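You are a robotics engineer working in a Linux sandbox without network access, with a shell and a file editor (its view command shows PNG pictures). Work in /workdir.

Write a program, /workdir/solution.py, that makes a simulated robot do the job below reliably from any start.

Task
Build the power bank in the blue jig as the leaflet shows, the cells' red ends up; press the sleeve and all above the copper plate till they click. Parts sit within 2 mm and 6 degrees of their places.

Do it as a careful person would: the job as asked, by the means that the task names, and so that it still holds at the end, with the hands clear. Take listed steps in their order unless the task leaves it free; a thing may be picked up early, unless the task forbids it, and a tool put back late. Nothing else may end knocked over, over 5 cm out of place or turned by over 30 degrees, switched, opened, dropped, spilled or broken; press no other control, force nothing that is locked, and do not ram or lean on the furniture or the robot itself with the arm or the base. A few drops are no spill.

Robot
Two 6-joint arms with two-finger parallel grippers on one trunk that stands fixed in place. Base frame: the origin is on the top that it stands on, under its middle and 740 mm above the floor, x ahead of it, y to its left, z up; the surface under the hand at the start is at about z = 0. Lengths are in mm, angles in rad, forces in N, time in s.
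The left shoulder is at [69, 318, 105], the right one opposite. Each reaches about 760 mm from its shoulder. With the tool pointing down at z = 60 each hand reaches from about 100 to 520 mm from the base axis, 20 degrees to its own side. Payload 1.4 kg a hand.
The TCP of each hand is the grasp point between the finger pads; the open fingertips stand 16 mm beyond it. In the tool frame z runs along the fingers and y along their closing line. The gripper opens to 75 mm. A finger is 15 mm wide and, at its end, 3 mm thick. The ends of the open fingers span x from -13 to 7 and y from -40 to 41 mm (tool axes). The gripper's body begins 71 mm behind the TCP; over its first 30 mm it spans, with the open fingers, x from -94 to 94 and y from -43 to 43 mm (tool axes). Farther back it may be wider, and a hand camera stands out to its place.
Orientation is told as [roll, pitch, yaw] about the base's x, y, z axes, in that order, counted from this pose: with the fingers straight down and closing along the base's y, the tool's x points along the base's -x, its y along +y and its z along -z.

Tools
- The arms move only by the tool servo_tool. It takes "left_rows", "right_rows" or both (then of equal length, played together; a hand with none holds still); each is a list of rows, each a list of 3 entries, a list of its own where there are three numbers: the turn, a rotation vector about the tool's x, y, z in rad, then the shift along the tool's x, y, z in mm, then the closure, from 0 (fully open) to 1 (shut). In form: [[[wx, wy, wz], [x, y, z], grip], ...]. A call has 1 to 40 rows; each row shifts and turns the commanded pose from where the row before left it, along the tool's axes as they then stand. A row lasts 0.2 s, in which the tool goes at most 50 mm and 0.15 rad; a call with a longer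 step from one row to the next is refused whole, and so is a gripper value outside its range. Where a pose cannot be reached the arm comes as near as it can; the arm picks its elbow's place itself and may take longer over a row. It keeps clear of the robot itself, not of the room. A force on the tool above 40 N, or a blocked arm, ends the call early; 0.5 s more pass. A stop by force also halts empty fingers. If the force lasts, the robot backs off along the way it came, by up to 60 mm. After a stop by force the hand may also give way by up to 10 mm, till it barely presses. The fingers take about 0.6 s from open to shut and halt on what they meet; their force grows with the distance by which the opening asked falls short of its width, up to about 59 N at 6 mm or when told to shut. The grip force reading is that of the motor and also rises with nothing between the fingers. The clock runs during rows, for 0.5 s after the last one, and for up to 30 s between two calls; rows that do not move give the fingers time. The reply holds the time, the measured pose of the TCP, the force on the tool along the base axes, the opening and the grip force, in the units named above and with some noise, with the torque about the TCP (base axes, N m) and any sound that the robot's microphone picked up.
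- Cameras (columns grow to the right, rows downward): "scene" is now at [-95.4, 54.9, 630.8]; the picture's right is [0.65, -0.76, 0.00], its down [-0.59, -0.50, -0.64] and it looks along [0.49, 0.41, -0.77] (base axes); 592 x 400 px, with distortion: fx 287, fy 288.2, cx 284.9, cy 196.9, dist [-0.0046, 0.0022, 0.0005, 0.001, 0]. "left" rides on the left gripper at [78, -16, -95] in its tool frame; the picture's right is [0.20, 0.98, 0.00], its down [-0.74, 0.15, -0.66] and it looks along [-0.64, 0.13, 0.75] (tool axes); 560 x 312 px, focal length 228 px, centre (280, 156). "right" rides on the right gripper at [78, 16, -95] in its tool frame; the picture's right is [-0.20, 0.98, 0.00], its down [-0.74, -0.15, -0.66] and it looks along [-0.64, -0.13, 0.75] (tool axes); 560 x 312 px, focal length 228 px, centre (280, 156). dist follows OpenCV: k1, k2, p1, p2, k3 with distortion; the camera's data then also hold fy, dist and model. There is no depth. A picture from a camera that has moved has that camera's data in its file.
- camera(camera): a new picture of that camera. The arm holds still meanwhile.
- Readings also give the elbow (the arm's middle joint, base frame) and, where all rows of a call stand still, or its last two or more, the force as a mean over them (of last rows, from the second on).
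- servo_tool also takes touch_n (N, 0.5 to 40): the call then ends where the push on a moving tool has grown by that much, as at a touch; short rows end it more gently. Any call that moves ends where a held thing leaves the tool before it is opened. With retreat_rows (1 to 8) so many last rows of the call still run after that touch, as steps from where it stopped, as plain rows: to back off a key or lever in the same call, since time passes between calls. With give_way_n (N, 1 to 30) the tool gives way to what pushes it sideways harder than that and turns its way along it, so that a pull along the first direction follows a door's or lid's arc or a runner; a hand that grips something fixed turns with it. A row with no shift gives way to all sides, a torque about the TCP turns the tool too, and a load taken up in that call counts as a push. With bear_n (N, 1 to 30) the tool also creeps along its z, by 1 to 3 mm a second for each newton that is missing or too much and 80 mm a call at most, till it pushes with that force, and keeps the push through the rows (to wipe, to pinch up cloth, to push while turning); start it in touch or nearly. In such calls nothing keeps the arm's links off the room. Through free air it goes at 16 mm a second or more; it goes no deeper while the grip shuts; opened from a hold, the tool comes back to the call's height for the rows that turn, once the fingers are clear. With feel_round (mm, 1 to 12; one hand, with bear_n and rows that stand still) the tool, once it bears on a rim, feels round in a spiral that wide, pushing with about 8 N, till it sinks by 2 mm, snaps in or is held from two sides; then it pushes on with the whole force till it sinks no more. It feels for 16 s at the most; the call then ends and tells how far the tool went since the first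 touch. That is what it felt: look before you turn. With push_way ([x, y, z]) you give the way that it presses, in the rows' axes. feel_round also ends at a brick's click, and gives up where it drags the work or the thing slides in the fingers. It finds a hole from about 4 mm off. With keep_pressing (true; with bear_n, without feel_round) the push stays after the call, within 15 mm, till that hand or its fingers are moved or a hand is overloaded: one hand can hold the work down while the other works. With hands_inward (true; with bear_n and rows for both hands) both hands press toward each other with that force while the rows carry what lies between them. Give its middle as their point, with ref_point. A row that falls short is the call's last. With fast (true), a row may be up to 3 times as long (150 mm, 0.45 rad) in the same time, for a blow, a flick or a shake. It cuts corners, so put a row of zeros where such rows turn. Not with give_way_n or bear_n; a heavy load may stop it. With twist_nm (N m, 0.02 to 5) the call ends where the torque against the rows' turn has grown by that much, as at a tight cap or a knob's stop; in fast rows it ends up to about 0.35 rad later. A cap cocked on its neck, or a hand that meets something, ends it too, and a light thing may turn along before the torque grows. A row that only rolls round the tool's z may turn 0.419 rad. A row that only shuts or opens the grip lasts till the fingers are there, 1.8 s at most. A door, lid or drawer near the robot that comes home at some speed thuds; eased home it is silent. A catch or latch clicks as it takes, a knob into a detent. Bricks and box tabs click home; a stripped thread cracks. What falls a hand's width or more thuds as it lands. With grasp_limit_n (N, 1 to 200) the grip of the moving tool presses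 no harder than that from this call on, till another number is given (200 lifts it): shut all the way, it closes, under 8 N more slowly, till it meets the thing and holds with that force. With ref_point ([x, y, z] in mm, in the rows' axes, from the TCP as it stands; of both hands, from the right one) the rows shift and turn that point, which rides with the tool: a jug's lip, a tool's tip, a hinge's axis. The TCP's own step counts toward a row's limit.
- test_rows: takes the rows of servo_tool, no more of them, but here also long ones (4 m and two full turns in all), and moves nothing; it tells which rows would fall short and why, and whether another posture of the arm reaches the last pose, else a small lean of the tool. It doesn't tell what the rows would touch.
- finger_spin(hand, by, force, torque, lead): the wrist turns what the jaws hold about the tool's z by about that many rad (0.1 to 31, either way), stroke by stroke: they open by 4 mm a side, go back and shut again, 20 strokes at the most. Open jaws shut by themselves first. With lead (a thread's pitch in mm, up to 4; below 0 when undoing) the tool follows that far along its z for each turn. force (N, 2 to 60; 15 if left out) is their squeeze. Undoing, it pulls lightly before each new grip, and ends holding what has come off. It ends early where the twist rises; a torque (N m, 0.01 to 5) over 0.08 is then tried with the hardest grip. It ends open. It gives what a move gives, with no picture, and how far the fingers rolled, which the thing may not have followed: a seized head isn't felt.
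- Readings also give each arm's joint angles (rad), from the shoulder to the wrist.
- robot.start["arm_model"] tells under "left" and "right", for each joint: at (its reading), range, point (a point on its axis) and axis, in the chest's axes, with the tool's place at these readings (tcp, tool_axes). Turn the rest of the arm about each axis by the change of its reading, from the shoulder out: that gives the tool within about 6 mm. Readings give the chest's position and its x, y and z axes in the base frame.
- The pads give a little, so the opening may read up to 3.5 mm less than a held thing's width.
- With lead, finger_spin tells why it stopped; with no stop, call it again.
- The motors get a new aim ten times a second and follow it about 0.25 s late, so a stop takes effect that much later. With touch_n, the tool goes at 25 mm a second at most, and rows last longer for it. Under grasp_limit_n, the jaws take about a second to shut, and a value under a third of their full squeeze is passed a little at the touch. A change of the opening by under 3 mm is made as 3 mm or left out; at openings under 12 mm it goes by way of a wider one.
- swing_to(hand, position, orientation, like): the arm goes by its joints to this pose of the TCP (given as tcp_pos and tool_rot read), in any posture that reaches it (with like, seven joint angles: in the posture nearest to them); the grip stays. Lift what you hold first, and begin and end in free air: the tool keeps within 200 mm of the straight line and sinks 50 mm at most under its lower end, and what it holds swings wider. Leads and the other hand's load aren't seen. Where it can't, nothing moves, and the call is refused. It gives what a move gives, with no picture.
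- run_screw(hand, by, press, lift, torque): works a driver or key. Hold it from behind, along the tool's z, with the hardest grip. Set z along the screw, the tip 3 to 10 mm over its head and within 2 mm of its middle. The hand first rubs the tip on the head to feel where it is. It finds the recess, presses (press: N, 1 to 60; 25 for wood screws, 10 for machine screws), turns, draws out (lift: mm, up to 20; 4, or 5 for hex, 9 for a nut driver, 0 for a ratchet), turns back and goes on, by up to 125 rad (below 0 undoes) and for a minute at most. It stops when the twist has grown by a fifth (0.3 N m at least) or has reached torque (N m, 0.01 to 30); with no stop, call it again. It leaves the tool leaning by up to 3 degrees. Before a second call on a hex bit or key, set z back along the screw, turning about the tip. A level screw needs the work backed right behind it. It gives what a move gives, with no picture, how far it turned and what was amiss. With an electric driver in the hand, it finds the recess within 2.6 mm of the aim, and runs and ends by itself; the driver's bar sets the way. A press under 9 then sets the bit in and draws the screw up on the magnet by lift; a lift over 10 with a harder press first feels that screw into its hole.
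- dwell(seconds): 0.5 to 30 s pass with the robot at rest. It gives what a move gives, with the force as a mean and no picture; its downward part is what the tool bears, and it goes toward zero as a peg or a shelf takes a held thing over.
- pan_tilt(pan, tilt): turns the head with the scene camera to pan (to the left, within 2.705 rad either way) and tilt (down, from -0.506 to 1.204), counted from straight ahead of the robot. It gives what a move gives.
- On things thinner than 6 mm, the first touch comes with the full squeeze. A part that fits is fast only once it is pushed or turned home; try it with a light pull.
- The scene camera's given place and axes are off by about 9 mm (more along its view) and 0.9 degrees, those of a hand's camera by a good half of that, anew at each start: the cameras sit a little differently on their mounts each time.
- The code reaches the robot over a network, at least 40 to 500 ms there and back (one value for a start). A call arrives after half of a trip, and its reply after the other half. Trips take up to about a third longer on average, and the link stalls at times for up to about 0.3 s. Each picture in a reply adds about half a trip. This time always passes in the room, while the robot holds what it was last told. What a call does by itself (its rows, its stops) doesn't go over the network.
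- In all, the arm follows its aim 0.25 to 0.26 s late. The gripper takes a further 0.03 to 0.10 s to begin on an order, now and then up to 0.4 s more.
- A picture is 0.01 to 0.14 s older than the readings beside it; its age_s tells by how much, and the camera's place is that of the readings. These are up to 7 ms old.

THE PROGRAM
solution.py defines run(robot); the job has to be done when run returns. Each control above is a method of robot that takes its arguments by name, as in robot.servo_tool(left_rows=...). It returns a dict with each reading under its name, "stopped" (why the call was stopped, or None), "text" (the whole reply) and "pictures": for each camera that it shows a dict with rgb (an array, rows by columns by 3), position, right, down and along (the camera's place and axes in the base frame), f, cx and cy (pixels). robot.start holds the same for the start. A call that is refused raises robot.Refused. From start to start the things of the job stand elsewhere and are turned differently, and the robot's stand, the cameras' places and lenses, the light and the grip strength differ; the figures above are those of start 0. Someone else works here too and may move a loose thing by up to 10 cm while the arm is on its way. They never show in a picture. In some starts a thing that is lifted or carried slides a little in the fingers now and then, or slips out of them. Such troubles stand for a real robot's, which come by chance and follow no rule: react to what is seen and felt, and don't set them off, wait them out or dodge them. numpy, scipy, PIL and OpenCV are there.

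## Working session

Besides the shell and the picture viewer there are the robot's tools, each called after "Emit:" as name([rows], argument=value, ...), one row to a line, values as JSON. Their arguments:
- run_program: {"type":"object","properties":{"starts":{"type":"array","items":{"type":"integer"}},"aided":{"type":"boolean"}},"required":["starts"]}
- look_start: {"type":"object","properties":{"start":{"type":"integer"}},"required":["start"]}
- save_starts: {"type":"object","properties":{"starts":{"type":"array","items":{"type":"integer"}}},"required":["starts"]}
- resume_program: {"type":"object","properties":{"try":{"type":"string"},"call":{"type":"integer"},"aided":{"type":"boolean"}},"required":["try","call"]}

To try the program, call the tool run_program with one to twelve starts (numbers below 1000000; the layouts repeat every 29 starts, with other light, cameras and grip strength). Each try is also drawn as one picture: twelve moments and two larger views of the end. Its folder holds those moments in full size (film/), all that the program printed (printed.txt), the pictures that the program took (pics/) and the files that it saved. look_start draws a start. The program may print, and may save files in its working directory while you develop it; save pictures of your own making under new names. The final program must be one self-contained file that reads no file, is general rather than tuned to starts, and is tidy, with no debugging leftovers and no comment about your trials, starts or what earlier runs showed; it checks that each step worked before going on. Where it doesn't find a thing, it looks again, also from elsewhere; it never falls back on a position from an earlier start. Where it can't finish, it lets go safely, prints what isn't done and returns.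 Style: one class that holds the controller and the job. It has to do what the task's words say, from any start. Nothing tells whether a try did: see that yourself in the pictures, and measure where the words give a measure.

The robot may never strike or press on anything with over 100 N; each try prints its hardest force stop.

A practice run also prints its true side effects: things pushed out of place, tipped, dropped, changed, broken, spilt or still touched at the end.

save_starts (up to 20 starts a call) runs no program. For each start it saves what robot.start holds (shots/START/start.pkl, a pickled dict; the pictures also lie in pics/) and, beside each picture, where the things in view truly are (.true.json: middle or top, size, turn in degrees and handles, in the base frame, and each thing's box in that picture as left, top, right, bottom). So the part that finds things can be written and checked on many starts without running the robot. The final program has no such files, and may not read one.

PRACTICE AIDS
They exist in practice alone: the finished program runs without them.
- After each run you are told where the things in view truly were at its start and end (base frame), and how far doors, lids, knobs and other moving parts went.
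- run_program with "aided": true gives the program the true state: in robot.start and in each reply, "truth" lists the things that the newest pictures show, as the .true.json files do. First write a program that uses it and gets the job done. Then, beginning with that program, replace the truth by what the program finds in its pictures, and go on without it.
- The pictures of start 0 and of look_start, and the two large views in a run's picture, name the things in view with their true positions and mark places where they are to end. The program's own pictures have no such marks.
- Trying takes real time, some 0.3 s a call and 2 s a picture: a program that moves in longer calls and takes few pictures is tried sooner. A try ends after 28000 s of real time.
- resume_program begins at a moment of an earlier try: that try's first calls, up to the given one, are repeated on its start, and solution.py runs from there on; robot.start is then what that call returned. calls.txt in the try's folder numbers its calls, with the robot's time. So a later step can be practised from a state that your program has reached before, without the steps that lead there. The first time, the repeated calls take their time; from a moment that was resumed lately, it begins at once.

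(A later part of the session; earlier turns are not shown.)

```bash
cd /workdir; cat src/20_vision.py
```

```text
    # ------------------------------------------------------------------ models

    @staticmethod
    def rim_of(layer):
        """The corners of a layer's outline, counter-clockwise."""
        radius = min(layer.corner, layer.length / 2, layer.width / 2)
        half = np.array([layer.length, layer.width]) / 2 - radius
        steps = int(np.clip(radius * 2, 4, 12)) if radius else 0
        points = []
        for quarter, signs in enumerate(((1, 1), (-1, 1), (-1, -1), (1, -1))):
            angles = (quarter + np.linspace(0, 1, steps + 1)) * np.pi / 2
            points += list(half * signs + radius * np.c_[np.cos(angles), np.sin(angles)])
        points = np.array(points) + (layer.x, layer.y)
        return points[norm(points - np.roll(points, 1, 0)) > 1e-6]

    def model_of(self, layers):
        """A shape's height map, for sight lines and clearances, and samples of its edges."""
        half = np.max([[abs(k.x) + k.length / 2, abs(k.y) + k.width / 2] for k in layers], 0) + 1
        heights = np.full(np.ceil(half[::-1] * 2 * GRID).astype(int), -1.0, np.float32)
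        paints, rims, posts = np.full(heights.shape, 99, np.uint8), [], []
        for index, layer in enumerate(layers):
            points = self.rim_of(layer)
            polygon, colour = [np.int32(((points + half) * GRID - 0.5) * 16)], list(COLOURS).index(layer.colour)
            level = layer.high if layer.kind != "hole" else layer.low or -1
            if layer.kind != "mark" and level > heights[int((layer.y + half[1]) * GRID), int((layer.x + half[0]) * GRID)] or layer.kind == "hole":
                cv2.fillPoly(heights, polygon, level, shift=4)
            cv2.fillPoly(paints, polygon, 99 if layer.kind == "hole" and layer.length < 60 or level < 0 else colour, shift=4)
            sides = np.roll(points, -1, 0) - points
            normals = unit(sides[:, ::-1] * (1, -1)) * (-1 if layer.kind == "hole" else 1)
            along = np.r_[0, np.cumsum(norm(sides))]
            count = int(max(12, along[-1] / SPACING))
            marks = (np.arange(count) + 0.5) * along[-1] / count
            side = np.searchsorted(along, marks) - 1
            places = points[side] + unit(sides[side]) * (marks - along[side])[:, None]
            outline = layer.kind != "hole" and (index == 0 or layer.colour != layers[0].colour)
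            outline = outline and layer.colour not in ("steel", "wood")
            tags = [layer.low, layer.high, colour, outline, index]
            rims.append(np.c_[places, normals[side], np.tile(tags, (count, 1))])
            if layer.kind == "solid" and layer.high - layer.low > 3:
                posts.append(np.c_[points, normals, np.tile(tags, (len(points), 1)),
                                   np.roll(normals, 1, 0)])
        top, spots = max(k.high for k in layers), []
        for colour in np.setdiff1d(paints, 99):
            cells = np.argwhere(cv2.erode(np.uint8(paints == colour), np.ones((11, 11))))
            cells = cells[self.chance.permutation(len(cells))[:len(cells) // 400 + 16]]
            spots.append(np.c_[(cells[:, ::-1] + 0.5) / GRID - half, heights[tuple(cells.T)], np.full(len(cells), colour)])
        return Record(half=half, top=top, heights=heights, inner=cv2.erode(heights, np.ones((4, 4))),
                      rims=np.vstack(rims), posts=np.vstack(posts or [np.zeros((0, 11))]),
                      spots=np.vstack(spots), radius=norm(half - 1), fair=0.2 + 0.9 / norm(half - 1), boxes=self.boxes_of(layers), skin=self.skin_of(layers[0], top))

    def skin_of(self, layer, top):
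        """Points on the hull of a shape, for its clearance while it is carried."""
        corners = self.rim_of(layer)
        sides = zip(corners, np.roll(corners, -1, 0))
        rim = np.vstack([np.linspace(a, b, int(norm(b - a) / 8) + 1, endpoint=False) for a, b in sides])
        rim = rim[::2] if layer.length < 30 else rim
        return np.vstack([np.c_[rim, np.full(len(rim), z)] for z in np.linspace(layer.low, top, int(top / 25) + 2)])

    @staticmethod
    def height_at(model, heights, points):
        cells = ((points[..., :2] + model.half) * GRID).astype(int)
        return heights[np.clip(cells[..., 1], 0, heights.shape[0] - 1),
                       np.clip(cells[..., 0], 0, heights.shape[1] - 1)]

    def hides(self, name, place, eye, points):
        """Which of the points the shape hides from the eye."""
        model, back = self.models[name], inverse(place)
        start = carry(back, points)
        ray = unit(carry(back, eye) - start) + 1e-9
        limits = (np.array([np.r_[-model.half, 0], np.r_[model.half, model.top]])[:, None] - start) / ray
        near = np.maximum(limits.min(0).max(1), 1.0)
        far = np.minimum(limits.max(0).min(1), norm(eye - points))
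        hidden = far > near
        if hidden.any():
            near, far = near[hidden, None], far[hidden, None]
            steps = near + (far - near) * np.linspace(0, 1, int((far - near).max() / 1.2) + 2)
            path = start[hidden, None] + steps[..., None] * ray[hidden, None]
            below = path[..., 2] < self.height_at(model, model.inner, path) - 0.2
            hidden[hidden] = (below & (path[..., 2] > 0.2)).any(1)
        return hidden

    @staticmethod
    def finger_corners(opening):
        """The corners of both fingers' sections: front inner, front outer, back outer, back inner."""
        corners = FINGER[:, [[1, 3, 0], [1, 4, 0], [2, 4, 0], [2, 3, 0]]] + Y * opening / 2
        return np.array([corners, corners * (1, -1, 1)])

    def finger_edges(self, opening):
        """Edge rows of the open fingers' outline, in the tool frame."""
        rows = []
        for corners in self.finger_corners(opening):
            line = corners[[2, 1, 0, 0, 0, 1, 2], [1, 1, 1, 0, 3, 3, 3]]
            for first, second, count in zip(line, line[1:], (10, 14, 3, 6, 14, 8)):
                points = first + (np.arange(count)[:, None] + 0.5) / count * (second - first)
                tags = np.r_[unit(second - first), corners[1].mean(0) - (first + second) / 2,
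                             list(COLOURS).index("finger"), 1, 0]
                rows.append(np.c_[points, np.tile(tags, (count, 1))])
        return np.vstack(rows)

    def edges_of(self, name, place, view):
        """Rows of point, tangent, way into the shape, colour, outline flag, layer for its edges."""
        rows = self.finger_edges(view.opening) if name == "fingers" else self.own_edges(name, place, view)
        rows[:, :9] = (rows[:, :9].reshape(-1, 3) @ place[:3, :3].T).reshape(-1, 9)
        rows[:, :3] += place[:3, 3]
        return rows

    def own_edges(self, name, place, view):
        model, eye = self.models[name], carry(inverse(place), view.pose[:3, 3])
        scale = view.f / norm(eye - Z * model.top / 2)
        rims = model.rims[::int(max(1, 2.2 / (SPACING * scale)))]
        normal = np.c_[rims[:, 2:4], np.zeros(len(rims))]
        tangent, tags = np.cross(Z, normal), rims[:, 6:9]
        low, high = np.c_[rims[:, :2], rims[:, 4]], np.c_[rims[:, :2], rims[:, 5]]
        facing = (unit(eye - high) * normal).sum(1)
        wall = facing * (rims[:, 5] - rims[:, 4]) * scale
        above, under = eye[2] > rims[:, 5], (eye[2] < 0) & (rims[:, 4] == 0)
        upper = np.c_[high, tangent, np.where(above[:, None], -normal, -Z), tags]
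        upper[(wall > 0) & above, 10] = 0
        lower = np.c_[low, tangent, np.where(wall[:, None] > 0, Z, -normal), tags]
        lower[(wall > 0) & under, 10] = 0
        rows = [upper[np.where(above, (wall <= 0) | (wall > 2.2), wall > 0)], lower[(wall > 0) | under]]
        posts = model.posts
        sight = unit(eye[:2] - posts[:, :2])
        after, before = (sight * posts[:, 2:4]).sum(1), (sight * posts[:, 9:11]).sum(1)
        for post in posts[after * before < 0]:
            count = int(max(2, (post[5] - post[4]) * min(1 / SPACING, scale / 2.5)))
            inward = np.r_[-post[2:4] - post[9:11], 0]
            inward -= unit(np.r_[eye[:2] - post[:2], 0]) * (inward[:2] @ unit(eye[:2] - post[:2]))
            levels = post[4] + (post[5] - post[4]) * (np.arange(count) + 0.5) / count
            rows.append(np.c_[np.tile(post[:2], (count, 1)), levels,
                              np.tile(np.r_[Z, inward, post[6:9]], (count, 1))])
        return np.vstack(rows)

    # ------------------------------------------------------------------ pictures

    def view_of(self, camera, picture):
        rgb, f = np.asarray(picture["rgb"]), picture["f"]
        centre = np.array([picture["cx"], picture["cy"]]) - 0.5
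        if "dist" in picture:
            lens = np.array([[f, 0, centre[0]], [0, picture["fy"], centre[1]], [0, 0, 1]])
            even = np.array([[f, 0, centre[0]], [0, f, centre[1]], [0, 0, 1]])
            rgb = cv2.undistort(rgb, lens, np.array(picture["dist"], float), None, even)
        image = cv2.GaussianBlur(rgb.astype(np.float32), (0, 0), 0.5)
        logs = np.log(cv2.GaussianBlur(image, (0, 0), 0.5) + 10)
        tones = np.dstack([logs[..., 0] - logs[..., 1], logs[..., 2] - logs[..., 1], logs.mean(2)])
        sample = tones[::3, ::3].reshape(-1, 3)
        casts = self.casts.setdefault(camera, [])
        wood = np.array([0.16, -0.29, 4.75])
        for _ in range(4):
            near = sample[(norm(sample[:, :2] - wood[:2]) < 0.11) & (sample[:, 2] > 3.9)]
            wood = np.median(near, 0) if len(near) > 300 else wood
        casts.append(wood)
        tones -= np.median(casts, 0) - (0.16, -0.29, 0)
        tones = np.dstack([tones, cv2.GaussianBlur(tones[..., 0] + tones[..., 1], (0, 0), 1.0)])
        left, _, right = np.linalg.svd(np.c_[picture["right"], picture["down"], picture["along"]])
        told = pose(picture["position"], left @ right)
        return Record(camera=camera, image=image, tones=tones, f=f, centre=centre, told=told,
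                      pose=told, free=np.ones(rgb.shape[:2], np.uint8), maps={}, seen=[], denied=[])

    def mask_fingers(self, view):
        view.free[:] = 1
        rail = np.array(list(itertools.product((-30, 12), (-62, 62), (-60, -70))))
        pieces = [corners[k:k + 2].reshape(-1, 3) for corners in self.finger_corners(view.opening)
                  for k in range(len(FINGER) - 2)]
        for piece in pieces + [rail]:
            cv2.fillConvexPoly(view.free, cv2.convexHull(np.int32(
                np.rint(self.project(view, carry(view.tool, piece))))), 0)
        view.free = cv2.erode(view.free, np.ones((7, 7)))

    @staticmethod
    def project(view, points):
        local = (points - view.pose[:3, 3]) @ view.pose[:3, :3]
        return view.centre + view.f * local[..., :2] / np.maximum(local[..., 2:], 5)

    @staticmethod
    def unproject(view, pixel, height):
        ray = view.pose[:3, :3] @ np.r_[(np.asarray(pixel) - view.centre) / view.f, 1]
        return view.pose[:3, 3] + ray * (height - view.pose[2, 3]) / min(ray[2], -0.02)

    @staticmethod
    def lookup(image, pixels, *first):
        cells = np.rint(pixels).astype(int)
        return image[(*first, np.clip(cells[..., 1], 0, image.shape[len(first)] - 1),
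                      np.clip(cells[..., 0], 0, image.shape[len(first) + 1] - 1))]

    @staticmethod
    def likeness(tones, colour):
        """How well tones match a colour (a name or an array of indices), from 0 to 1."""
        ranges = COLOUR_TABLE[list(COLOURS).index(colour) if isinstance(colour, str) else colour]
        like = 1
        for index, soft in enumerate((0.08, 0.08, 0.25, 0.05)):
            tone, low, high = tones[..., index], ranges[..., index, 0], ranges[..., index, 1]
            like = np.minimum(like, 1 - np.maximum(low - tone, tone - high) / soft)
        return np.maximum(like, 0)

    def colour_map(self, view, colour):
        if colour not in view.maps:
            tones = view.tones
            if colour == "glint":
                light = np.uint8(np.clip(tones[::2, ::2, 2] * 80 + 128, 0, 255))
                round_about = cv2.resize(cv2.medianBlur(light, 21), view.free.shape[::-1]) / 80 - 1.6
                tones = tones - round_about[..., None] * (0, 0, 1, 0)
            view.maps[colour] = np.float32(self.likeness(tones, colour))
        return view.maps[colour]

    @staticmethod
    def edge_maps(view):
        """Edge strength in eight directions, widened by a pixel."""
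        if "edges" not in view.maps:
            across, down = (cv2.Sobel(view.image, -1, *order) / 8 for order in ((1, 0), (0, 1)))
            light, maps = view.image.mean(2) + 30, []
            for angle in np.arange(8) * np.pi / 8:
                normal = norm(across * np.cos(angle) + down * np.sin(angle))
                tangent = norm(down * np.cos(angle) - across * np.sin(angle))
                strength = np.float32(np.maximum(normal - tangent, 0) / light) ** 2
                strength = cv2.dilate(strength / (strength + EDGE ** 2), np.ones((3, 3)))
                maps.append(cv2.GaussianBlur(strength, (0, 0), 0.7))
            view.maps["edges"] = np.array(maps)
        return view.maps["edges"]

    def before(self, view, parts, place, others, reach):
        """Those of the other shapes that may hide some of a group from a view."""
        def ball(name, where):
            model = self.models[name]
            return carry(where, Z * model.top / 2) - view.pose[:3, 3], np.hypot(model.radius, model.top / 2)

        def hiding(ray, radius, target, size):
            along = np.clip(ray @ target / (target @ target), 0, 1)
            return norm(ray - along * target) < radius + along * (size + reach)

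        targets = [ball(name, place @ offset) for name, offset in parts]
        return [other for other in others if any(hiding(*ball(*other), *target) for target in targets)]

    def seen_edges(self, view, parts, place, others=()):
        """The edge samples of a rigid group that the view shows, with their pixels and normals."""
        placed = [(name, place @ offset) for name, offset in parts]
        rows = np.vstack([self.edges_of(name, where, view) for name, where in placed])
        total = len(rows)
        for name, where in placed + list(others):
            if name in self.models:
                rows = rows[~self.hides(name, where, view.pose[:3, 3], rows[:, :3])]
                total = len(rows) if any(where is own for _, own in placed) else total
        pixels = self.project(view, rows[:, :3])
        along = self.project(view, rows[:, :3] + 0.1 * rows[:, 3:6]) - pixels
        normals = unit(along[:, ::-1] * (1, -1))
        inward = ((self.project(view, rows[:, :3] + 0.1 * rows[:, 6:9]) - pixels) * normals).sum(1)
        normals[inward > 0] *= -1
        shown = ((pixels > 2) & (pixels < np.array(view.free.shape[::-1]) - 3)).all(1)
        shown &= self.lookup(view.free, pixels) > 0
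        return Record(rows=rows[shown], pixels=pixels[shown], normals=normals[shown],
                      share=shown.sum() / max(total, 1))

    def edge_offers(self, view, seen, reach):
        """Offsets along each sample's normal at which the picture has an edge, and their merit."""
        steps = np.arange(-reach - 2, reach + 2.1, 0.5)
        path = np.float32(seen.pixels[:, None] + steps[:, None] * seen.normals[:, None])
        tangent = np.float32(seen.normals[:, None, ::-1] * (1, -1))
        profile = sum(cv2.remap(view.image, path + shift * tangent, None, cv2.INTER_LINEAR,
                                borderMode=cv2.BORDER_REPLICATE) for shift in (-1, 0, 1)) / 3
        slope = norm(profile[:, 2:] - profile[:, :-2])
        before, peak, after = slope[:, 2:-4], slope[:, 3:-3], slope[:, 4:-2]
        offsets = steps[4:-4] + 0.25 * (before - after) / np.minimum(before - 2 * peak + after, -1e-6)
        strength = (peak / (profile[:, 4:-4].mean(2) + 30)) ** 2
        tones = cv2.remap(view.tones, path, None, cv2.INTER_LINEAR, borderMode=cv2.BORDER_REPLICATE)
        like = self.likeness(tones, seen.rows[:, 9].astype(int)[:, None])
        inside = np.maximum(like[:, :-8], like[:, 1:-7])
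        merit = strength / (strength + EDGE ** 2) * (0.1 + 0.9 * inside)
        merit *= np.where(seen.rows[:, 10:11] > 0, 1 - 0.6 * like[:, 8:], 0.7)
        return offsets, merit * ((peak > before) & (peak >= after))

    @staticmethod
    def slopes(view, seen, origin):
        """How far each sample moves along its normal, in pixels, for a twist about the origin."""
        local = (seen.rows[:, :3] - view.pose[:3, 3]) @ view.pose[:3, :3]
        push = np.c_[seen.normals, -(seen.normals * local[:, :2]).sum(1) / local[:, 2]]
        push = (push * view.f / local[:, 2:]) @ view.pose[:3, :3].T
        return np.c_[np.cross(seen.rows[:, :3] - origin, push), push]

    def fit(self, view, parts, start, doubt, others=(), first=None, widths=(2.0, 1.0, 0.6)):
        """Fits a rigid group's edges to the view, from a pose with the covariance `doubt`."""
        place = start if first is None else first
        prior = np.diag(np.r_[np.zeros(6), BLEED ** -2])
        prior[:6, :6] = np.linalg.inv(doubt)
        found = Record(pose=place, doubt=doubt, weight=np.zeros((6, 6)), score=0.0, share=0.0, count=0)
        for width in widths:
            seen = self.seen_edges(view, parts, place, others)
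            if len(seen.rows) < 6:
                return found
            offsets, merit = self.edge_offers(view, seen, np.ceil(2 * width + 1))
            slopes, shift = np.c_[self.slopes(view, seen, place[:3, 3]), seen.rows[:, 10]], np.zeros(7)
            noise = 0.35 ** 2 * max(1.0, len(slopes) / 30)
            for _ in range(4):
                pull = merit * np.exp(-0.5 * ((offsets - (slopes @ shift)[:, None]) / width) ** 2)
                best = np.arange(len(pull)), pull.argmax(1)
                weight = slopes.T * pull[best] @ slopes / noise
                shift = np.linalg.solve(weight + prior, slopes.T @ (pull[best] * offsets[best]) / noise
                                        + prior[:, :6] @ gap(place, start))
            place = nudge(place, shift[:6])
        weight = weight[:6, :6] - np.outer(weight[6, :6], weight[6, :6]) / (weight[6, 6] + prior[6, 6])
        return Record(pose=place, doubt=np.linalg.inv(weight + prior[:6, :6]), weight=weight, share=seen.share,
                      score=pull[best].sum() / np.where(seen.rows[:, 10] > 0, 1, 0.7).sum(),
                      count=len(slopes), seen=seen, pull=pull[best], miss=offsets[best] - slopes @ shift)

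    def search(self, view, parts, start, reach, swing, others=(), axes=np.eye(3)):
        """The best few poses, with their scores, within `reach` along two axes and `swing` round the third."""
        step = 2.4 * norm(start[:3, 3] - view.pose[:3, 3]) / view.f
        radius = max(self.models[name].radius if name in self.models else 50 for name, _ in parts)
        line = np.arange(-np.ceil(reach / step), np.ceil(reach / step) + 1) * step
        shifts = np.array(list(itertools.product(line, line))) @ axes[:, :2].T
        count = int(np.ceil(swing * radius / (1.5 * step)))
        edges, found = self.edge_maps(view), []
        for angle in np.linspace(-swing, swing, 2 * count + 1):
            place = nudge(start, np.r_[axes[:, 2] * angle, 0, 0, 0])
            seen = self.seen_edges(view, parts, place, others)
            if len(seen.rows) < 6:
                continue
            some = np.unique(np.linspace(0, len(seen.rows) - 1, 130).astype(int))
            rows, normals = seen.rows[some], seen.normals[some]
            pixels = self.project(view, rows[:, :3] + shifts[:, None])
            way = np.rint(np.arctan2(normals[:, 1], normals[:, 0]) * 8 / np.pi).astype(int) % 8
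            merit = self.lookup(edges, pixels, way)
            for index in np.unique(rows[:, 9]).astype(int):
                own, like = rows[:, 9] == index, self.colour_map(view, list(COLOURS)[index])
                inside, outside = (self.lookup(like, pixels[:, own] + k * normals[own]) for k in (-2.0, 2.5))
                merit[:, own] *= (0.1 + 0.9 * inside) * np.where(rows[own, 10] > 0, 1 - 0.6 * outside, 0.7)
            scores = np.where(self.lookup(view.free, pixels) > 0, merit, 0.2).mean(1)
            found += [(scores[k], nudge(place, np.r_[0, 0, 0, shifts[k]])) for k in np.argsort(-scores)[:6]]
        best = []
        for score, place in sorted(found, key=lambda entry: -entry[0]):
            apart = (gap(place, other) * np.r_[[radius] * 3, 1, 1, 1] for _, other in best)
            if all(norm(twist) > 2.5 * step for twist in apart):
                best.append((score, place))
                if len(best) == 3:
                    break
        return best

    def fill(self, view, name, place, others=()):
        """How well the faces of a shape show their colours, from 0 to 1."""
        model, eye = self.models[name], carry(inverse(place), view.pose[:3, 3])
        scale = view.f / norm(eye)
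        walls = model.rims[(model.rims[:, 8] == 0) & (model.rims[:, 6] != list(COLOURS).index("steel"))][::1 + int(model.radius / 20)]
        facing = (unit(eye - np.c_[walls[:, :2], walls[:, 5]])[:, :2] * walls[:, 2:4]).sum(1)
        walls = walls[(facing > 0.3) & (facing * (walls[:, 5] - walls[:, 4]) * scale > 4)]
        spots = np.vstack([np.c_[walls[:, :2], walls[:, 4:6] @ (1 - k, k), walls[:, 6]] for k in (0.4, 0.7)]
                          + [model.spots] * int(unit(eye - Z * model.top)[2] > 0.3))
        points = carry(place, spots[:, :3])
        pixels = self.project(view, points)
        shown = (self.lookup(view.free, pixels) > 0) & ((pixels > 0) & (pixels < view.free.shape[::-1])).all(1)
        for other, where in [(name, place)] + list(others):
            shown[shown] = ~self.hides(other, where, view.pose[:3, 3], points[shown])
        colours = spots[shown, 3].astype(int)
        like = self.likeness(self.lookup(view.tones, pixels[shown]), colours)
        each = [like[colours == colour].mean() for colour in np.unique(colours) if (colours == colour).sum() > 5]
        return like.mean() * (0.4 + 0.6 * min(1.0, min(each) / 0.5)) if each else 0.8

    def grade(self, view, parts, found, others=()):
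        """Gives a fit its quality, from its edges and from the colours of its first part."""
        found.fill = self.fill(view, parts[0][0], found.pose @ parts[0][1], others)
        found.quality = found.score * found.fill ** 1.5 * min(1.0, found.count / 15)
        return found

    def locate(self, view, parts, start, doubt, reach, swing, others=()):
        """Searches round a pose and fits the most promising places; gives the best fit."""
        others = self.before(view, parts, start, others, reach)
        fits = [self.grade(view, parts, self.fit(view, parts, start, doubt, others, first), others)
                for _, first in self.search(view, parts, start, reach, swing, others) or [(0, start)]]
        return max(fits, key=lambda found: found.quality)
```

```bash
cd /workdir; cat src/40_survey.py
```

```text
    # ------------------------------------------------------------------ things

    def add(self, name, place, loft=0.3, wobble=0.0, built=False, free=100.0):
        """Enters a thing, with the doubt in its height, tilt and place. Records compare by their number."""
        self.count += 1
        self.things.append(Record(number=self.count, name=name, pose=place, level=place[2, 3], loft=loft,
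                                  wobble=wobble, free=free, proof=1.0, built=built, slot=None, looks=0))
        return self.things[-1]

    def middle(self, thing):
        return carry(thing.pose, Z * self.models[thing.name].top / 2)

    def around(self, thing=None):
        """The other things, as shapes that may hide one."""
        posts = [("post", pose(place)) for place in [np.zeros(3)] + [arm.base for arm in self.arms.values()]]
        return posts + [(other.name, other.pose) for other in self.things if other is not thing and other.name not in ("tray", "foot")]

    def missing(self):
        """The names of the parts of which too few are known for sure."""
        names = [thing.name for thing in self.things if thing.proof >= SURE]
        return [name for name in PARTS if names.count(name) < (len(HOLES) if name == "cell" else 1)]

    def loose(self, name=None):
        return [thing for thing in self.things if not thing.built and name in (None, thing.name)]

    def tall(self):
        """The names of the loose parts that could be in the hand's way wherever someone puts them."""
        return [thing.name for thing in self.loose() if self.models[thing.name].top > 20]

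    def look(self, arm):
        view = self.view_of(arm.name, self.robot.camera(camera=arm.name)["pictures"][arm.name])
        view.joints, view.opening = self.joints_for(arm, view.told @ inverse(arm.mount)), arm.opening
        arm.joints = view.joints
        self.place_view(view)
        self.mask_fingers(view)
        return view

    def shows(self, view, point, limit=360):
        pixel, ray = self.project(view, point), point - view.pose[:3, 3]
        inside = (pixel > -15).all() and (pixel < np.array(view.free.shape[::-1]) + 15).all()
        return inside and norm(ray) < limit and ray @ view.pose[:3, 2] > 40

    def sight(self, view, thing, least=3.0):
        """Looks for a known thing in a view, as far round its place as that is in doubt."""
        parts, doubt = [(thing.name, np.eye(4))], self.doubt_in(view, thing)
        reach = 2.5 * np.sqrt(np.diag(doubt)[3:].max())
        others = self.before(view, parts, thing.pose, self.around(thing), reach)
        first, widths = thing.pose, (2, 1, 0.6)
        if max(reach, least) > 3:
            swing = 0 if self.models[thing.name].radius < 15 else min(2.5 * doubt[2, 2] ** 0.5, 0.25)
            doubt = doubt + spread(0, least / 2, least / 2, 0)
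            first = self.locate(view, parts, first, doubt, np.clip(reach, least, 70), swing, others).pose
            widths = (3, 2, 1, 0.6) if reach > 20 else widths
        found = self.grade(view, parts, self.fit(view, parts, thing.pose, doubt, others, first, widths), others)
        nearness = np.clip((400 - norm(self.middle(thing) - view.pose[:3, 3])) / 170, 0, 1)
        found.proof = max(found.quality - self.models[thing.name].fair, -0.2) * nearness * np.clip(2 * found.share - 0.7, 0, 1)
        return found

    def review(self, view, things):
        """Sights things in a view; what it confirms gains proof and serves the calibration."""
        for thing in things:
            if self.shows(view, self.middle(thing)):
                found = self.sight(view, thing, 20 if thing.name == "foot" else 3)
                self.say("  sight", thing.name, thing.number, found.score, found.fill, found.quality, found.share, gap(thing.pose, found.pose)[2:] * [57, 1, 1, 1])
                thing.proof = min(thing.proof + found.proof * (not thing.built), 1.0)
                if (found.share > 0.4 or found.count > 60) and found.quality > self.models[thing.name].fair + 0.03:
                    self.note(view, thing, found)
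                elif found.share > 0.5 and not thing.built:
                    view.denied.append(thing)
                if thing.proof < 0:
                    self.things.remove(thing)
        if view.seen:
            self.calibrate()
            self.place_view(view)

    def cover(self, view, mask, points, margin=2):
        """Blanks the hull of some points in a mask of the view."""
        points = points[(points - view.pose[:3, 3]) @ view.pose[:3, 2] > 15]
        if len(points) > 2:
            hull = cv2.convexHull(np.int32(np.rint(self.project(view, points))))
            cv2.fillConvexPoly(mask, hull, 0)
            cv2.polylines(mask, [hull], True, 0, 2 * margin)

    def unexplained(self, view, name, colour):
        """A mask of where in a view a patch of a colour may tell of another part of one kind."""
        mask, corners = view.free.copy(), np.array(list(itertools.product((-1, 1), repeat=3)))
        for place, half, _ in self.fixtures(self.arms[view.camera]) if colour in NEUTRAL else ():
            if max(half) < 400:
                edges = np.linspace(corners * (1, 1, -1), corners, 8).reshape(-1, 3)
                self.cover(view, mask, carry(place, edges * half * (0.85, 0.85, 1)), 0)
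        for thing in self.things:
            model = self.models[thing.name]
            rival = thing.name != name and model.radius * model.top < 300 and not thing.built
            solid = thing.name not in BEARERS or thing.name == "foot" and colour == "black"
            if solid and thing.proof >= SURE and not rival and thing not in view.denied:
                self.cover(view, mask, carry(thing.pose, model.skin))
        return mask

    def blobs(self, view, colour, mask, least=6):
        """The pixels of each patch of a colour, the largest first."""
        patches = np.uint8(self.colour_map(view, colour) > 0.6) & mask
        if colour == "grey":
            patches = cv2.morphologyEx(patches, cv2.MORPH_OPEN, np.ones((7, 7)))
        count, labels, stats, _ = cv2.connectedComponentsWithStats(patches)
        large = sorted((k for k in range(1, count) if stats[k, 4] >= least), key=lambda k: -stats[k, 4])
        return [np.argwhere(labels == k)[:, ::-1] for k in large[:40]]

    def tipped(self, name, point, yaw, tilt=np.pi / 2):
        """The pose of a round part that rests with its middle over a point and its top tilted toward a yaw."""
        model = self.models[name]
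        height = (model.half[0] - 1) * np.sin(tilt) + model.top / 2 * np.cos(tilt)
        return flat(*point, yaw) @ pose(Z * height, turn(Y * tilt)) @ pose(-Z * model.top / 2)

    def guesses(self, view, name, blob, height):
        """The poses that a patch suggests for a part, each with how far to search in yaw."""
        part = PARTS[name]
        spot = self.unproject(view, blob.mean(0), part.level + height)[:2]
        points = np.array([self.unproject(view, pixel, part.level + min(height, 9))[:2] for pixel in blob[::len(blob) // 60 + 1]])
        axis, centre = np.linalg.eigh(np.cov(points.T))[1][:, 1], (*points.mean(0), 0)
        yaw = np.arctan2(axis[1], axis[0])
        if part.turns:
            yaw -= np.pi / 2 * (name == "port cover")
            swing = np.pi / 2 if height > 15 else 0.35
            return [(flat(*spot, part.level, yaw + k * np.pi), swing) for k in range(3 - part.turns)]
        return [(place, 0) for place in [flat(*spot)] + (self.fallen(name, centre, yaw) if height < 40 else [])]

    def fallen(self, name, point, yaw):
        """The ways in which a round part may lie or lean over a point."""
        places = [self.tipped(name, point, yaw + k * np.pi / 5) for k in range(0, 10, 5 if name == "cell" else 1)]
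        return places + [self.tipped(name, point, k * np.pi / 3, 0.6) for k in range(6 * (name == "indicator"))]

    def on_table(self, point):
        return (-60 < point[0] < self.jig.pose[0, 3] + 340 and -400 < point[1] - self.jig.pose[1, 3] < 560
                and self.distances(self.boxes(self.walls), np.r_[point[:2], 5, 0][None]).min() > -8)

    def discover(self, view, name):
        """Looks for more parts of one kind in the unexplained parts of a view."""
        part, model = PARTS[name], self.models[name]
        for colour, height, size in part.cues:
            mask = self.unexplained(view, name, colour)
            for blob in self.blobs(view, colour, mask):
                spot = self.unproject(view, blob.mean(0), part.level + height)
                ray = spot - view.pose[:3, 3]
                extent = np.sqrt(len(blob) * (unit(ray) @ view.pose[:3, 2]) ** 3) * norm(ray) / view.f
                if not (0.5 < extent / size < 1.7 and norm(ray) < 330 and self.on_table(spot)) or self.lookup(mask, blob).mean() < 0.5:
                    continue
                self.try_out(view, name, self.guesses(view, name, blob, height), 4 if model.radius < 15 else 10 + height / 3, mask)

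    def best_fits(self, view, name, guesses, reach):
        """The fits of the most promising guesses at a part, the best first."""
        parts, (loft, wobble) = [(name, np.eye(4))], self.unrest(name)
        others = self.before(view, parts, guesses[0][0], self.around(), 40)
        others = [other for other in others if other[0] != name or norm(gap(other[1], guesses[0][0])[3:]) > 12]
        offers = [offer for place, swing in guesses
                  for offer in self.search(view, parts, place, reach, swing, others)[:3 if swing else 1]]
        fits = [self.grade(view, parts, self.fit(view, parts, place, spread(wobble + 0.3, 20, 10, loft + 0.7), others), others)
                for score, place in sorted(offers, key=lambda offer: -offer[0])[:4] if score > 0.15]
        return sorted((found for found in fits if found.share > 0.6), key=lambda found: -found.quality)

    def unrest(self, name):
        """By how many mm and degrees a loose part may be off its level and off the plumb."""
        small = self.models[name].radius < 15 and name != "cell"
        return (4.0, 4.0) if small else (1.0 if PARTS[name].level else 0.3, 0.0)

    def try_out(self, view, name, guesses, reach, mask):
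        """Fits the most promising guesses at a part and claims the best of them."""
        model, fits = self.models[name], self.best_fits(view, name, guesses, reach)
        self.say("  guess", name, [(round(float(f.quality), 2), f.pose[:3, 3].round(), float(f.pose[2, 2].round(1))) for f in fits[:2]])
        for found in fits[:3]:
            if found.quality > max(model.fair + 0.05, 0.8 * fits[0].quality) and self.claim(name, found.pose):
                self.cover(view, mask, carry(found.pose, model.skin))

    def rested(self, name, place, level):
        """The pose on a level support that is nearest to a fitted one."""
        tilt = np.arccos(np.clip(place[2, 2], -1, 1))
        if tilt < (0.42 if name == "indicator" else 0.9):
            return flat(*place[:2, 3], level, yaw_of(place))
        middle = carry(place, Z * self.models[name].top / 2)
        return self.tipped(name, (*middle[:2], level), np.arctan2(place[1, 2], place[0, 2]), tilt if tilt < 0.9 else np.pi / 2)

    def weigh(self, thing):
        """A thing's fits in all kept views that show it, and the proof that they add up to."""
        fits = [(view, self.sight(view, thing)) for view in self.views if self.shows(view, self.middle(thing))]
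        return fits, sum(found.proof for _, found in fits)

    def clash(self, first, second):
        """Whether two things would take up the same room."""
        small, large = sorted((first, second), key=lambda thing: self.models[thing.name].radius)
        if large.name == "tray" and small.name != "tray" or large.name in BEARERS and self.models[small.name].radius < 15:
            return False
        model = self.models[large.name]
        beyond = np.abs(carry(inverse(large.pose), self.middle(small)) - Z * model.top / 2) - np.r_[model.half, model.top / 2 + 10]
        return beyond.max() < 0.4 * min(self.models[small.name].half)

    def claim(self, name, place):
        """Enters a newly fitted part, unless the kept views deny it or favour another in its room."""
        known = self.things
        thing = self.add(name, self.rested(name, place, PARTS[name].level), *self.unrest(name))
        rivals = [other for other in known[:-1] if self.clash(thing, other)]
        self.things = rest = [other for other in known[:-1] if other not in rivals]
        fits, proof = self.weigh(thing)
        if proof < 0.03 or any(other.built or self.weigh(other)[1] > proof - 0.02 for other in rivals):
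            self.things = known[:-1]
            return False
        self.things, thing.proof = rest + [thing], min(proof, 1.0)
        for other in rivals:
            other.proof = -1
        for view, found in fits:
            if found.proof > 0:
                self.note(view, thing, found)
        self.calibrate(1)
        self.say("  NEW", name, thing.number, proof, self.middle(thing), thing.pose[2, 2], [(o.name, o.number) for o in rivals])
        return True

    def scan(self, view):
        """Takes from a view all that it tells of the arm's errors and of the things on the table."""
        things = [thing for thing in self.things if thing not in self.stack[1:]]
        for large in (True, False):
            self.review(view, [thing for thing in things if (self.models[thing.name].radius > 30) == large])
        self.views = self.views[-24:] + [view]
        self.interest *= 1 - 0.85 * self.coverage(view, self.table, True)
        for name in sorted({*self.missing(), *self.tall(), *(thing.name for thing in view.denied)}, key=lambda name: -self.models[name].radius * self.models[name].top):
            self.discover(view, name)
        for kept in self.views:
            self.place_view(kept)
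        for first, second in itertools.combinations(self.things, 2):
            if first.name == second.name and min(first.proof, second.proof) >= 0 and not second.built and self.clash(first, second):
                weaker = min(first, second, key=lambda thing: thing.proof + thing.built)
                weaker.proof = -1
                self.things.remove(weaker)

    # ------------------------------------------------------------------ survey

    def find_jig(self, views):
        fits = []
        for view in views:
            for blob in self.blobs(view, "blue", view.free, 250)[:6]:
                place = self.unproject(view, blob.mean(0), 10)
                if 100 < place[0] < 450:
                    fits.append(self.locate(view, [("jig", np.eye(4))], flat(*place[:2], 0, -np.pi / 2),
                                            spread(1, 10, 20, 8), 25, 0.2))
        best = max(fits, key=lambda found: found.score * found.share, default=None)
        if best is None or best.score < 0.25:
            return None
        return self.add("jig", flat(*best.pose[:2, 3], 0, yaw_of(best.pose)), 0.1, built=True)

    def find_walls(self, views, margin):
        """Boxes for the wall at the table's left end and for the leaflets that lean at its back."""
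        x, y = self.jig.pose[:2, 3]
        ahead, across = np.arange(x + 170, x + 400, 2.0), np.arange(y - 1000, y + 800, 4.0)
        grid = np.dstack([*np.meshgrid(ahead, across, indexing="ij"), np.zeros((len(ahead), len(across)))])
        maps = {colour: np.max([cv2.remap(self.colour_map(view, colour), np.float32(self.project(view, grid)), None, cv2.INTER_LINEAR)
                                for view in views], 0) > 0.5 for colour in ("paper", "wood")}
        wall = max(across[maps["wood"].mean(0) > 0.3].max(initial=0), y + 450)
        boxes = [(pose((0, wall - margin + 500, 0)), (2000, 500, 2000), 0)]
        paper = cv2.morphologyEx(np.uint8(maps["paper"] & (across < wall - 30)), cv2.MORPH_OPEN, np.ones((2, 2)))
        count, labels, stats, _ = cv2.connectedComponentsWithStats(cv2.morphologyEx(paper, cv2.MORPH_CLOSE, np.ones((9, 9))))
        for label in np.flatnonzero((stats[:, 2] > 40) & (stats[:, 1] + stats[:, 3] == len(ahead)) & (np.arange(count) > 0)):
            hull = cv2.convexHull(np.argwhere(labels == label)[:, ::-1])
            sheet = cv2.fillConvexPoly(np.zeros_like(paper), hull, 1) > 0
            foot = np.where(sheet.any(0), ahead[sheet.argmax(0)], np.inf)
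            front = foot < np.percentile(foot[sheet.any(0)], 25) + 14
            slope, offset = np.polyfit(across[front], foot[front], 1)
            low, high = across[front][[0, -1]]
            place = flat(offset + slope * (low + high) / 2, (low + high) / 2, 0, -slope) @ pose(axes=turn(Y * LEAFLET_LEAN))
            boxes.append((place @ pose((60 - margin, 0, 140)), (60, (high - low) / 2 + margin + 5, 200), 0))
        return boxes

    def viewpoint(self, arm, target, distance):
        """A random posture, or None, from which the camera has a point in front of the fingers."""
        outward = unit((target - arm.base) * (1, 1, 0))
        spot = carry(self.mount_of(arm), unit(np.array([0, -0.28, 1])) * distance)
        yaw, lean, roll = self.chance.uniform((-1.7, -0.3, -0.25), (1.7, 0.8, 0.25))
        axes = turn(np.cross(outward, Z) * lean) @ turn(outward * roll) @ turn(Z * (np.arctan2(*outward[1::-1]) + yaw)) @ DOWN
        return self.reach(arm, pose(target - axes @ spot, axes), 0.08)

    def sight_fingers(self, view):
        free, view.free = view.free, np.ones_like(view.free)
        parts, doubt = [("fingers", np.eye(4))], spread(0.8, 0.8, 6, 6)
        fits = [self.fit(view, parts, view.tool, doubt, first=first, widths=(3, 2, 1, 0.6))
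                for _, first in self.search(view, parts, view.tool, 14, 0, axes=view.pose[:3, :3])]
        found, view.free = max(fits, key=lambda found: found.score), free
        if found.score > 0.5:
            self.note(view, None, found)

    def study(self, arm):
        """Calibrates an arm on pictures of the jig and of its own fingers, which it returns."""
        views, target = [], self.jig.pose[:3, 3]
        for distance in (330, 270, 230, 200, 200):
            boxes, margin = self.obstacles(arm), min(self.slop(arm), 45) + 8
            postures = []
            for extra in np.repeat(np.arange(0, 200, 20), 60):
                joints = self.viewpoint(arm, target, distance + extra)
                if joints is not None and self.room(arm, joints, boxes, CRUISE - 5) > margin:
                    postures.append(joints)
                    if len(postures) == (25 if views else 1):
                        break
            postures.sort(key=lambda joints: -min([norm((joints - view.joints) * (2, 1, 1, 1, 2, 0.6)) for view in views] + [9]))
            if any(self.travel(arm, joints) for joints in postures[:4]):
                views.append(self.look(arm))
                self.learn(views[-1])
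        arm.last, arm.studied = views[-1], True
        return views

    def learn(self, view):
        self.sight_fingers(view)
        found = self.sight(view, self.jig)
        if found.quality > 0.27 and found.share > 0.4:
            self.note(view, self.jig, found)
        self.calibrate(3)

    def rescan(self, view):
        """Scans a view that was taken before its arm was calibrated."""
        self.place_view(view)
        self.mask_fingers(view)
        view.seen[:] = [seen for seen in view.seen if not seen.thing]
        self.sightings = [sighting for sighting in self.sightings if sighting.seen]
        self.scan(view)

    def coverage(self, view, points, exact=False):
        """How well a view shows each point of the table, from 0 to 1; exactly, with what hides them."""
        rays = points - view.pose[:3, 3]
        pixels = self.project(view, points)
        shown = ((pixels > 12) & (pixels < np.array(view.free.shape[::-1]) - 12)).all(1)
        shown &= (self.lookup(view.free, pixels) > 0) & (-rays[:, 2] > 0.5 * norm(rays)) & (rays @ view.pose[:3, 2] > 50)
        for name, place in self.around() if exact else ():
            if self.models[name].radius > 30 and self.models[name].top > 20:
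                chosen = shown & (norm(points[:, :2] - place[:2, 3]) > 20)
                shown[chosen] = ~self.hides(name, place, view.pose[:3, 3], points[chosen])
        return shown * np.clip((360 - norm(rays)) / 130, 0, 1)


    def best_views(self, arm, points, interest):
        """The postures of an arm that show most of what is of interest, each with its worth."""
        boxes, offers = self.obstacles(arm), []
        for target in points[self.chance.choice(len(points), 300, p=interest / interest.sum())]:
            joints = self.viewpoint(arm, target, self.chance.uniform(170, 280))
            if joints is not None:
                view = Record(pose=self.tool_at(arm, joints) @ self.mount_of(arm), f=arm.last.f, centre=arm.last.centre, free=arm.last.free)
                offers.append((self.coverage(view, points) @ interest, joints, view))
        offers.sort(key=lambda offer: -offer[0])
        free = (offer for offer in offers if self.room(arm, offer[1], boxes, CRUISE - 10) > 10)
        return [(self.coverage(view, points, True) @ interest, arm, joints) for _, joints, view in itertools.islice(free, 6)]

    def use(self, arm):
        """Parks the other arm."""
        for other in self.arms.values():
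            if other is not arm:
                self.park(other)
        self.busy = arm

    def explore(self, names, limit=40):
        """Looks at the least known parts of the table until no part of these names is missing."""
        for _ in range(limit):
            if not set(names) & set(self.missing()):
                break
            doubtful = [thing for thing in self.loose() if thing.proof < SURE and thing.name in self.missing()]
            points = np.vstack([self.table] + [self.middle(thing) + Z * self.models[thing.name].top / 4 for thing in doubtful])
            interest = np.r_[self.interest, [(20 + 200 * thing.proof) * 0.5 ** thing.looks for thing in doubtful]] + 1e-6
            offers = [offer for arm in self.arms.values() for offer in self.best_views(arm, points, interest)]
            for worth, arm, joints in sorted(offers, key=lambda offer: -offer[0] * (1.5 if offer[1] is self.busy else 1)):
                self.use(arm)
                if self.travel(arm, joints):
                    break
            view = self.look(self.busy)
            self.say("explore", self.busy.name, worth, self.interest.sum(), self.missing(), [(t.name, round(float(t.proof), 2)) for t in doubtful])
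            for thing in doubtful:
                thing.looks += self.coverage(view, self.middle(thing)[None])[0]
            self.scan(view)
        return not set(names) & set(self.missing())

    def anchor(self, scenes, margin):
        """Gives the scene camera's views their poses by the large known things, and finds the walls anew."""
        parts = [(thing.name, inverse(self.jig.pose) @ thing.pose) for thing in self.things if self.models[thing.name].radius > 30]
        for view in scenes:
            found = self.locate(view, parts, self.jig.pose, spread(1, 1, 12, 10), 30, 0.0)
            found = self.fit(view, parts, self.jig.pose, spread(1, 1, 12, 10), first=found.pose)
            self.say("anchor", found.score, gap(self.jig.pose, found.pose) * [57, 57, 57, 1, 1, 1])
            if found.score > 0.25:
                view.pose = self.jig.pose @ inverse(found.pose) @ view.pose
        self.walls = self.find_walls(scenes, margin)

    def find_furniture(self, scenes):
        """Enters the rack beside the jig and the tray under the plates, which low fingers could meet."""
        found = max((self.locate(view, [("rack", np.eye(4))], self.jig.pose @ flat(-185, 15), spread(0.3, 20, 50, 0.5), 80, 0.4, self.around())
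                     for view in scenes), key=lambda found: found.score * found.share)
        self.say("rack", found.score, found.quality, found.pose[:3, 3])
        if found.score > 0.35:
            self.add("rack", self.rested("rack", found.pose, 0), built=True)
        for plate in self.loose("copper plate")[:1]:
            yaw = wrap(yaw_of(plate.pose) + np.pi / 2, np.pi) - np.pi / 2
            self.add("tray", flat(*plate.pose[:2, 3], 0, yaw) @ flat(35, 0), built=True)

    def survey(self):
        """Finds the jig, calibrates both arms and finds all parts; False if there is no jig."""
        for arm in self.arms.values():
            self.park(arm)
        scenes = []
        for pans in ((0.55, -0.45), (0.1, 1.0, -0.9)):
            for pan in pans if not self.jig else ():
                self.robot.pan_tilt(pan=pan, tilt=0.95)
                scenes.append(self.view_of("scene", self.robot.camera(camera="scene")["pictures"]["scene"]))
            self.jig = self.jig or self.find_jig(scenes)
        if not self.jig:
            return False
        x, y = self.jig.pose[:2, 3]
        self.walls = self.find_walls(scenes, 25)
        self.table = np.array([(a, b, 10) for a in np.arange(-15, x + 300, 15) for b in np.arange(y - 370, y + 520, 15) if self.on_table((a, b))], float)
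        self.interest = np.exp(-norm(self.table - (x + 40, y + 40, 10)) / 400)
        views = []
        for arm in sorted(self.arms.values(), key=lambda arm: -norm(arm.base - self.jig.pose[:3, 3])):
            self.use(arm)
            views += self.study(arm)
        for arm in self.arms.values():
            self.add("foot", pose(arm.base), 0.5, built=True, free=0.01)
        for view in views[::-1]:
            self.rescan(view)
        self.anchor(scenes, 8)
        self.explore(PARTS)
        self.anchor(scenes, 3)
        self.find_furniture(scenes)
        return True
```

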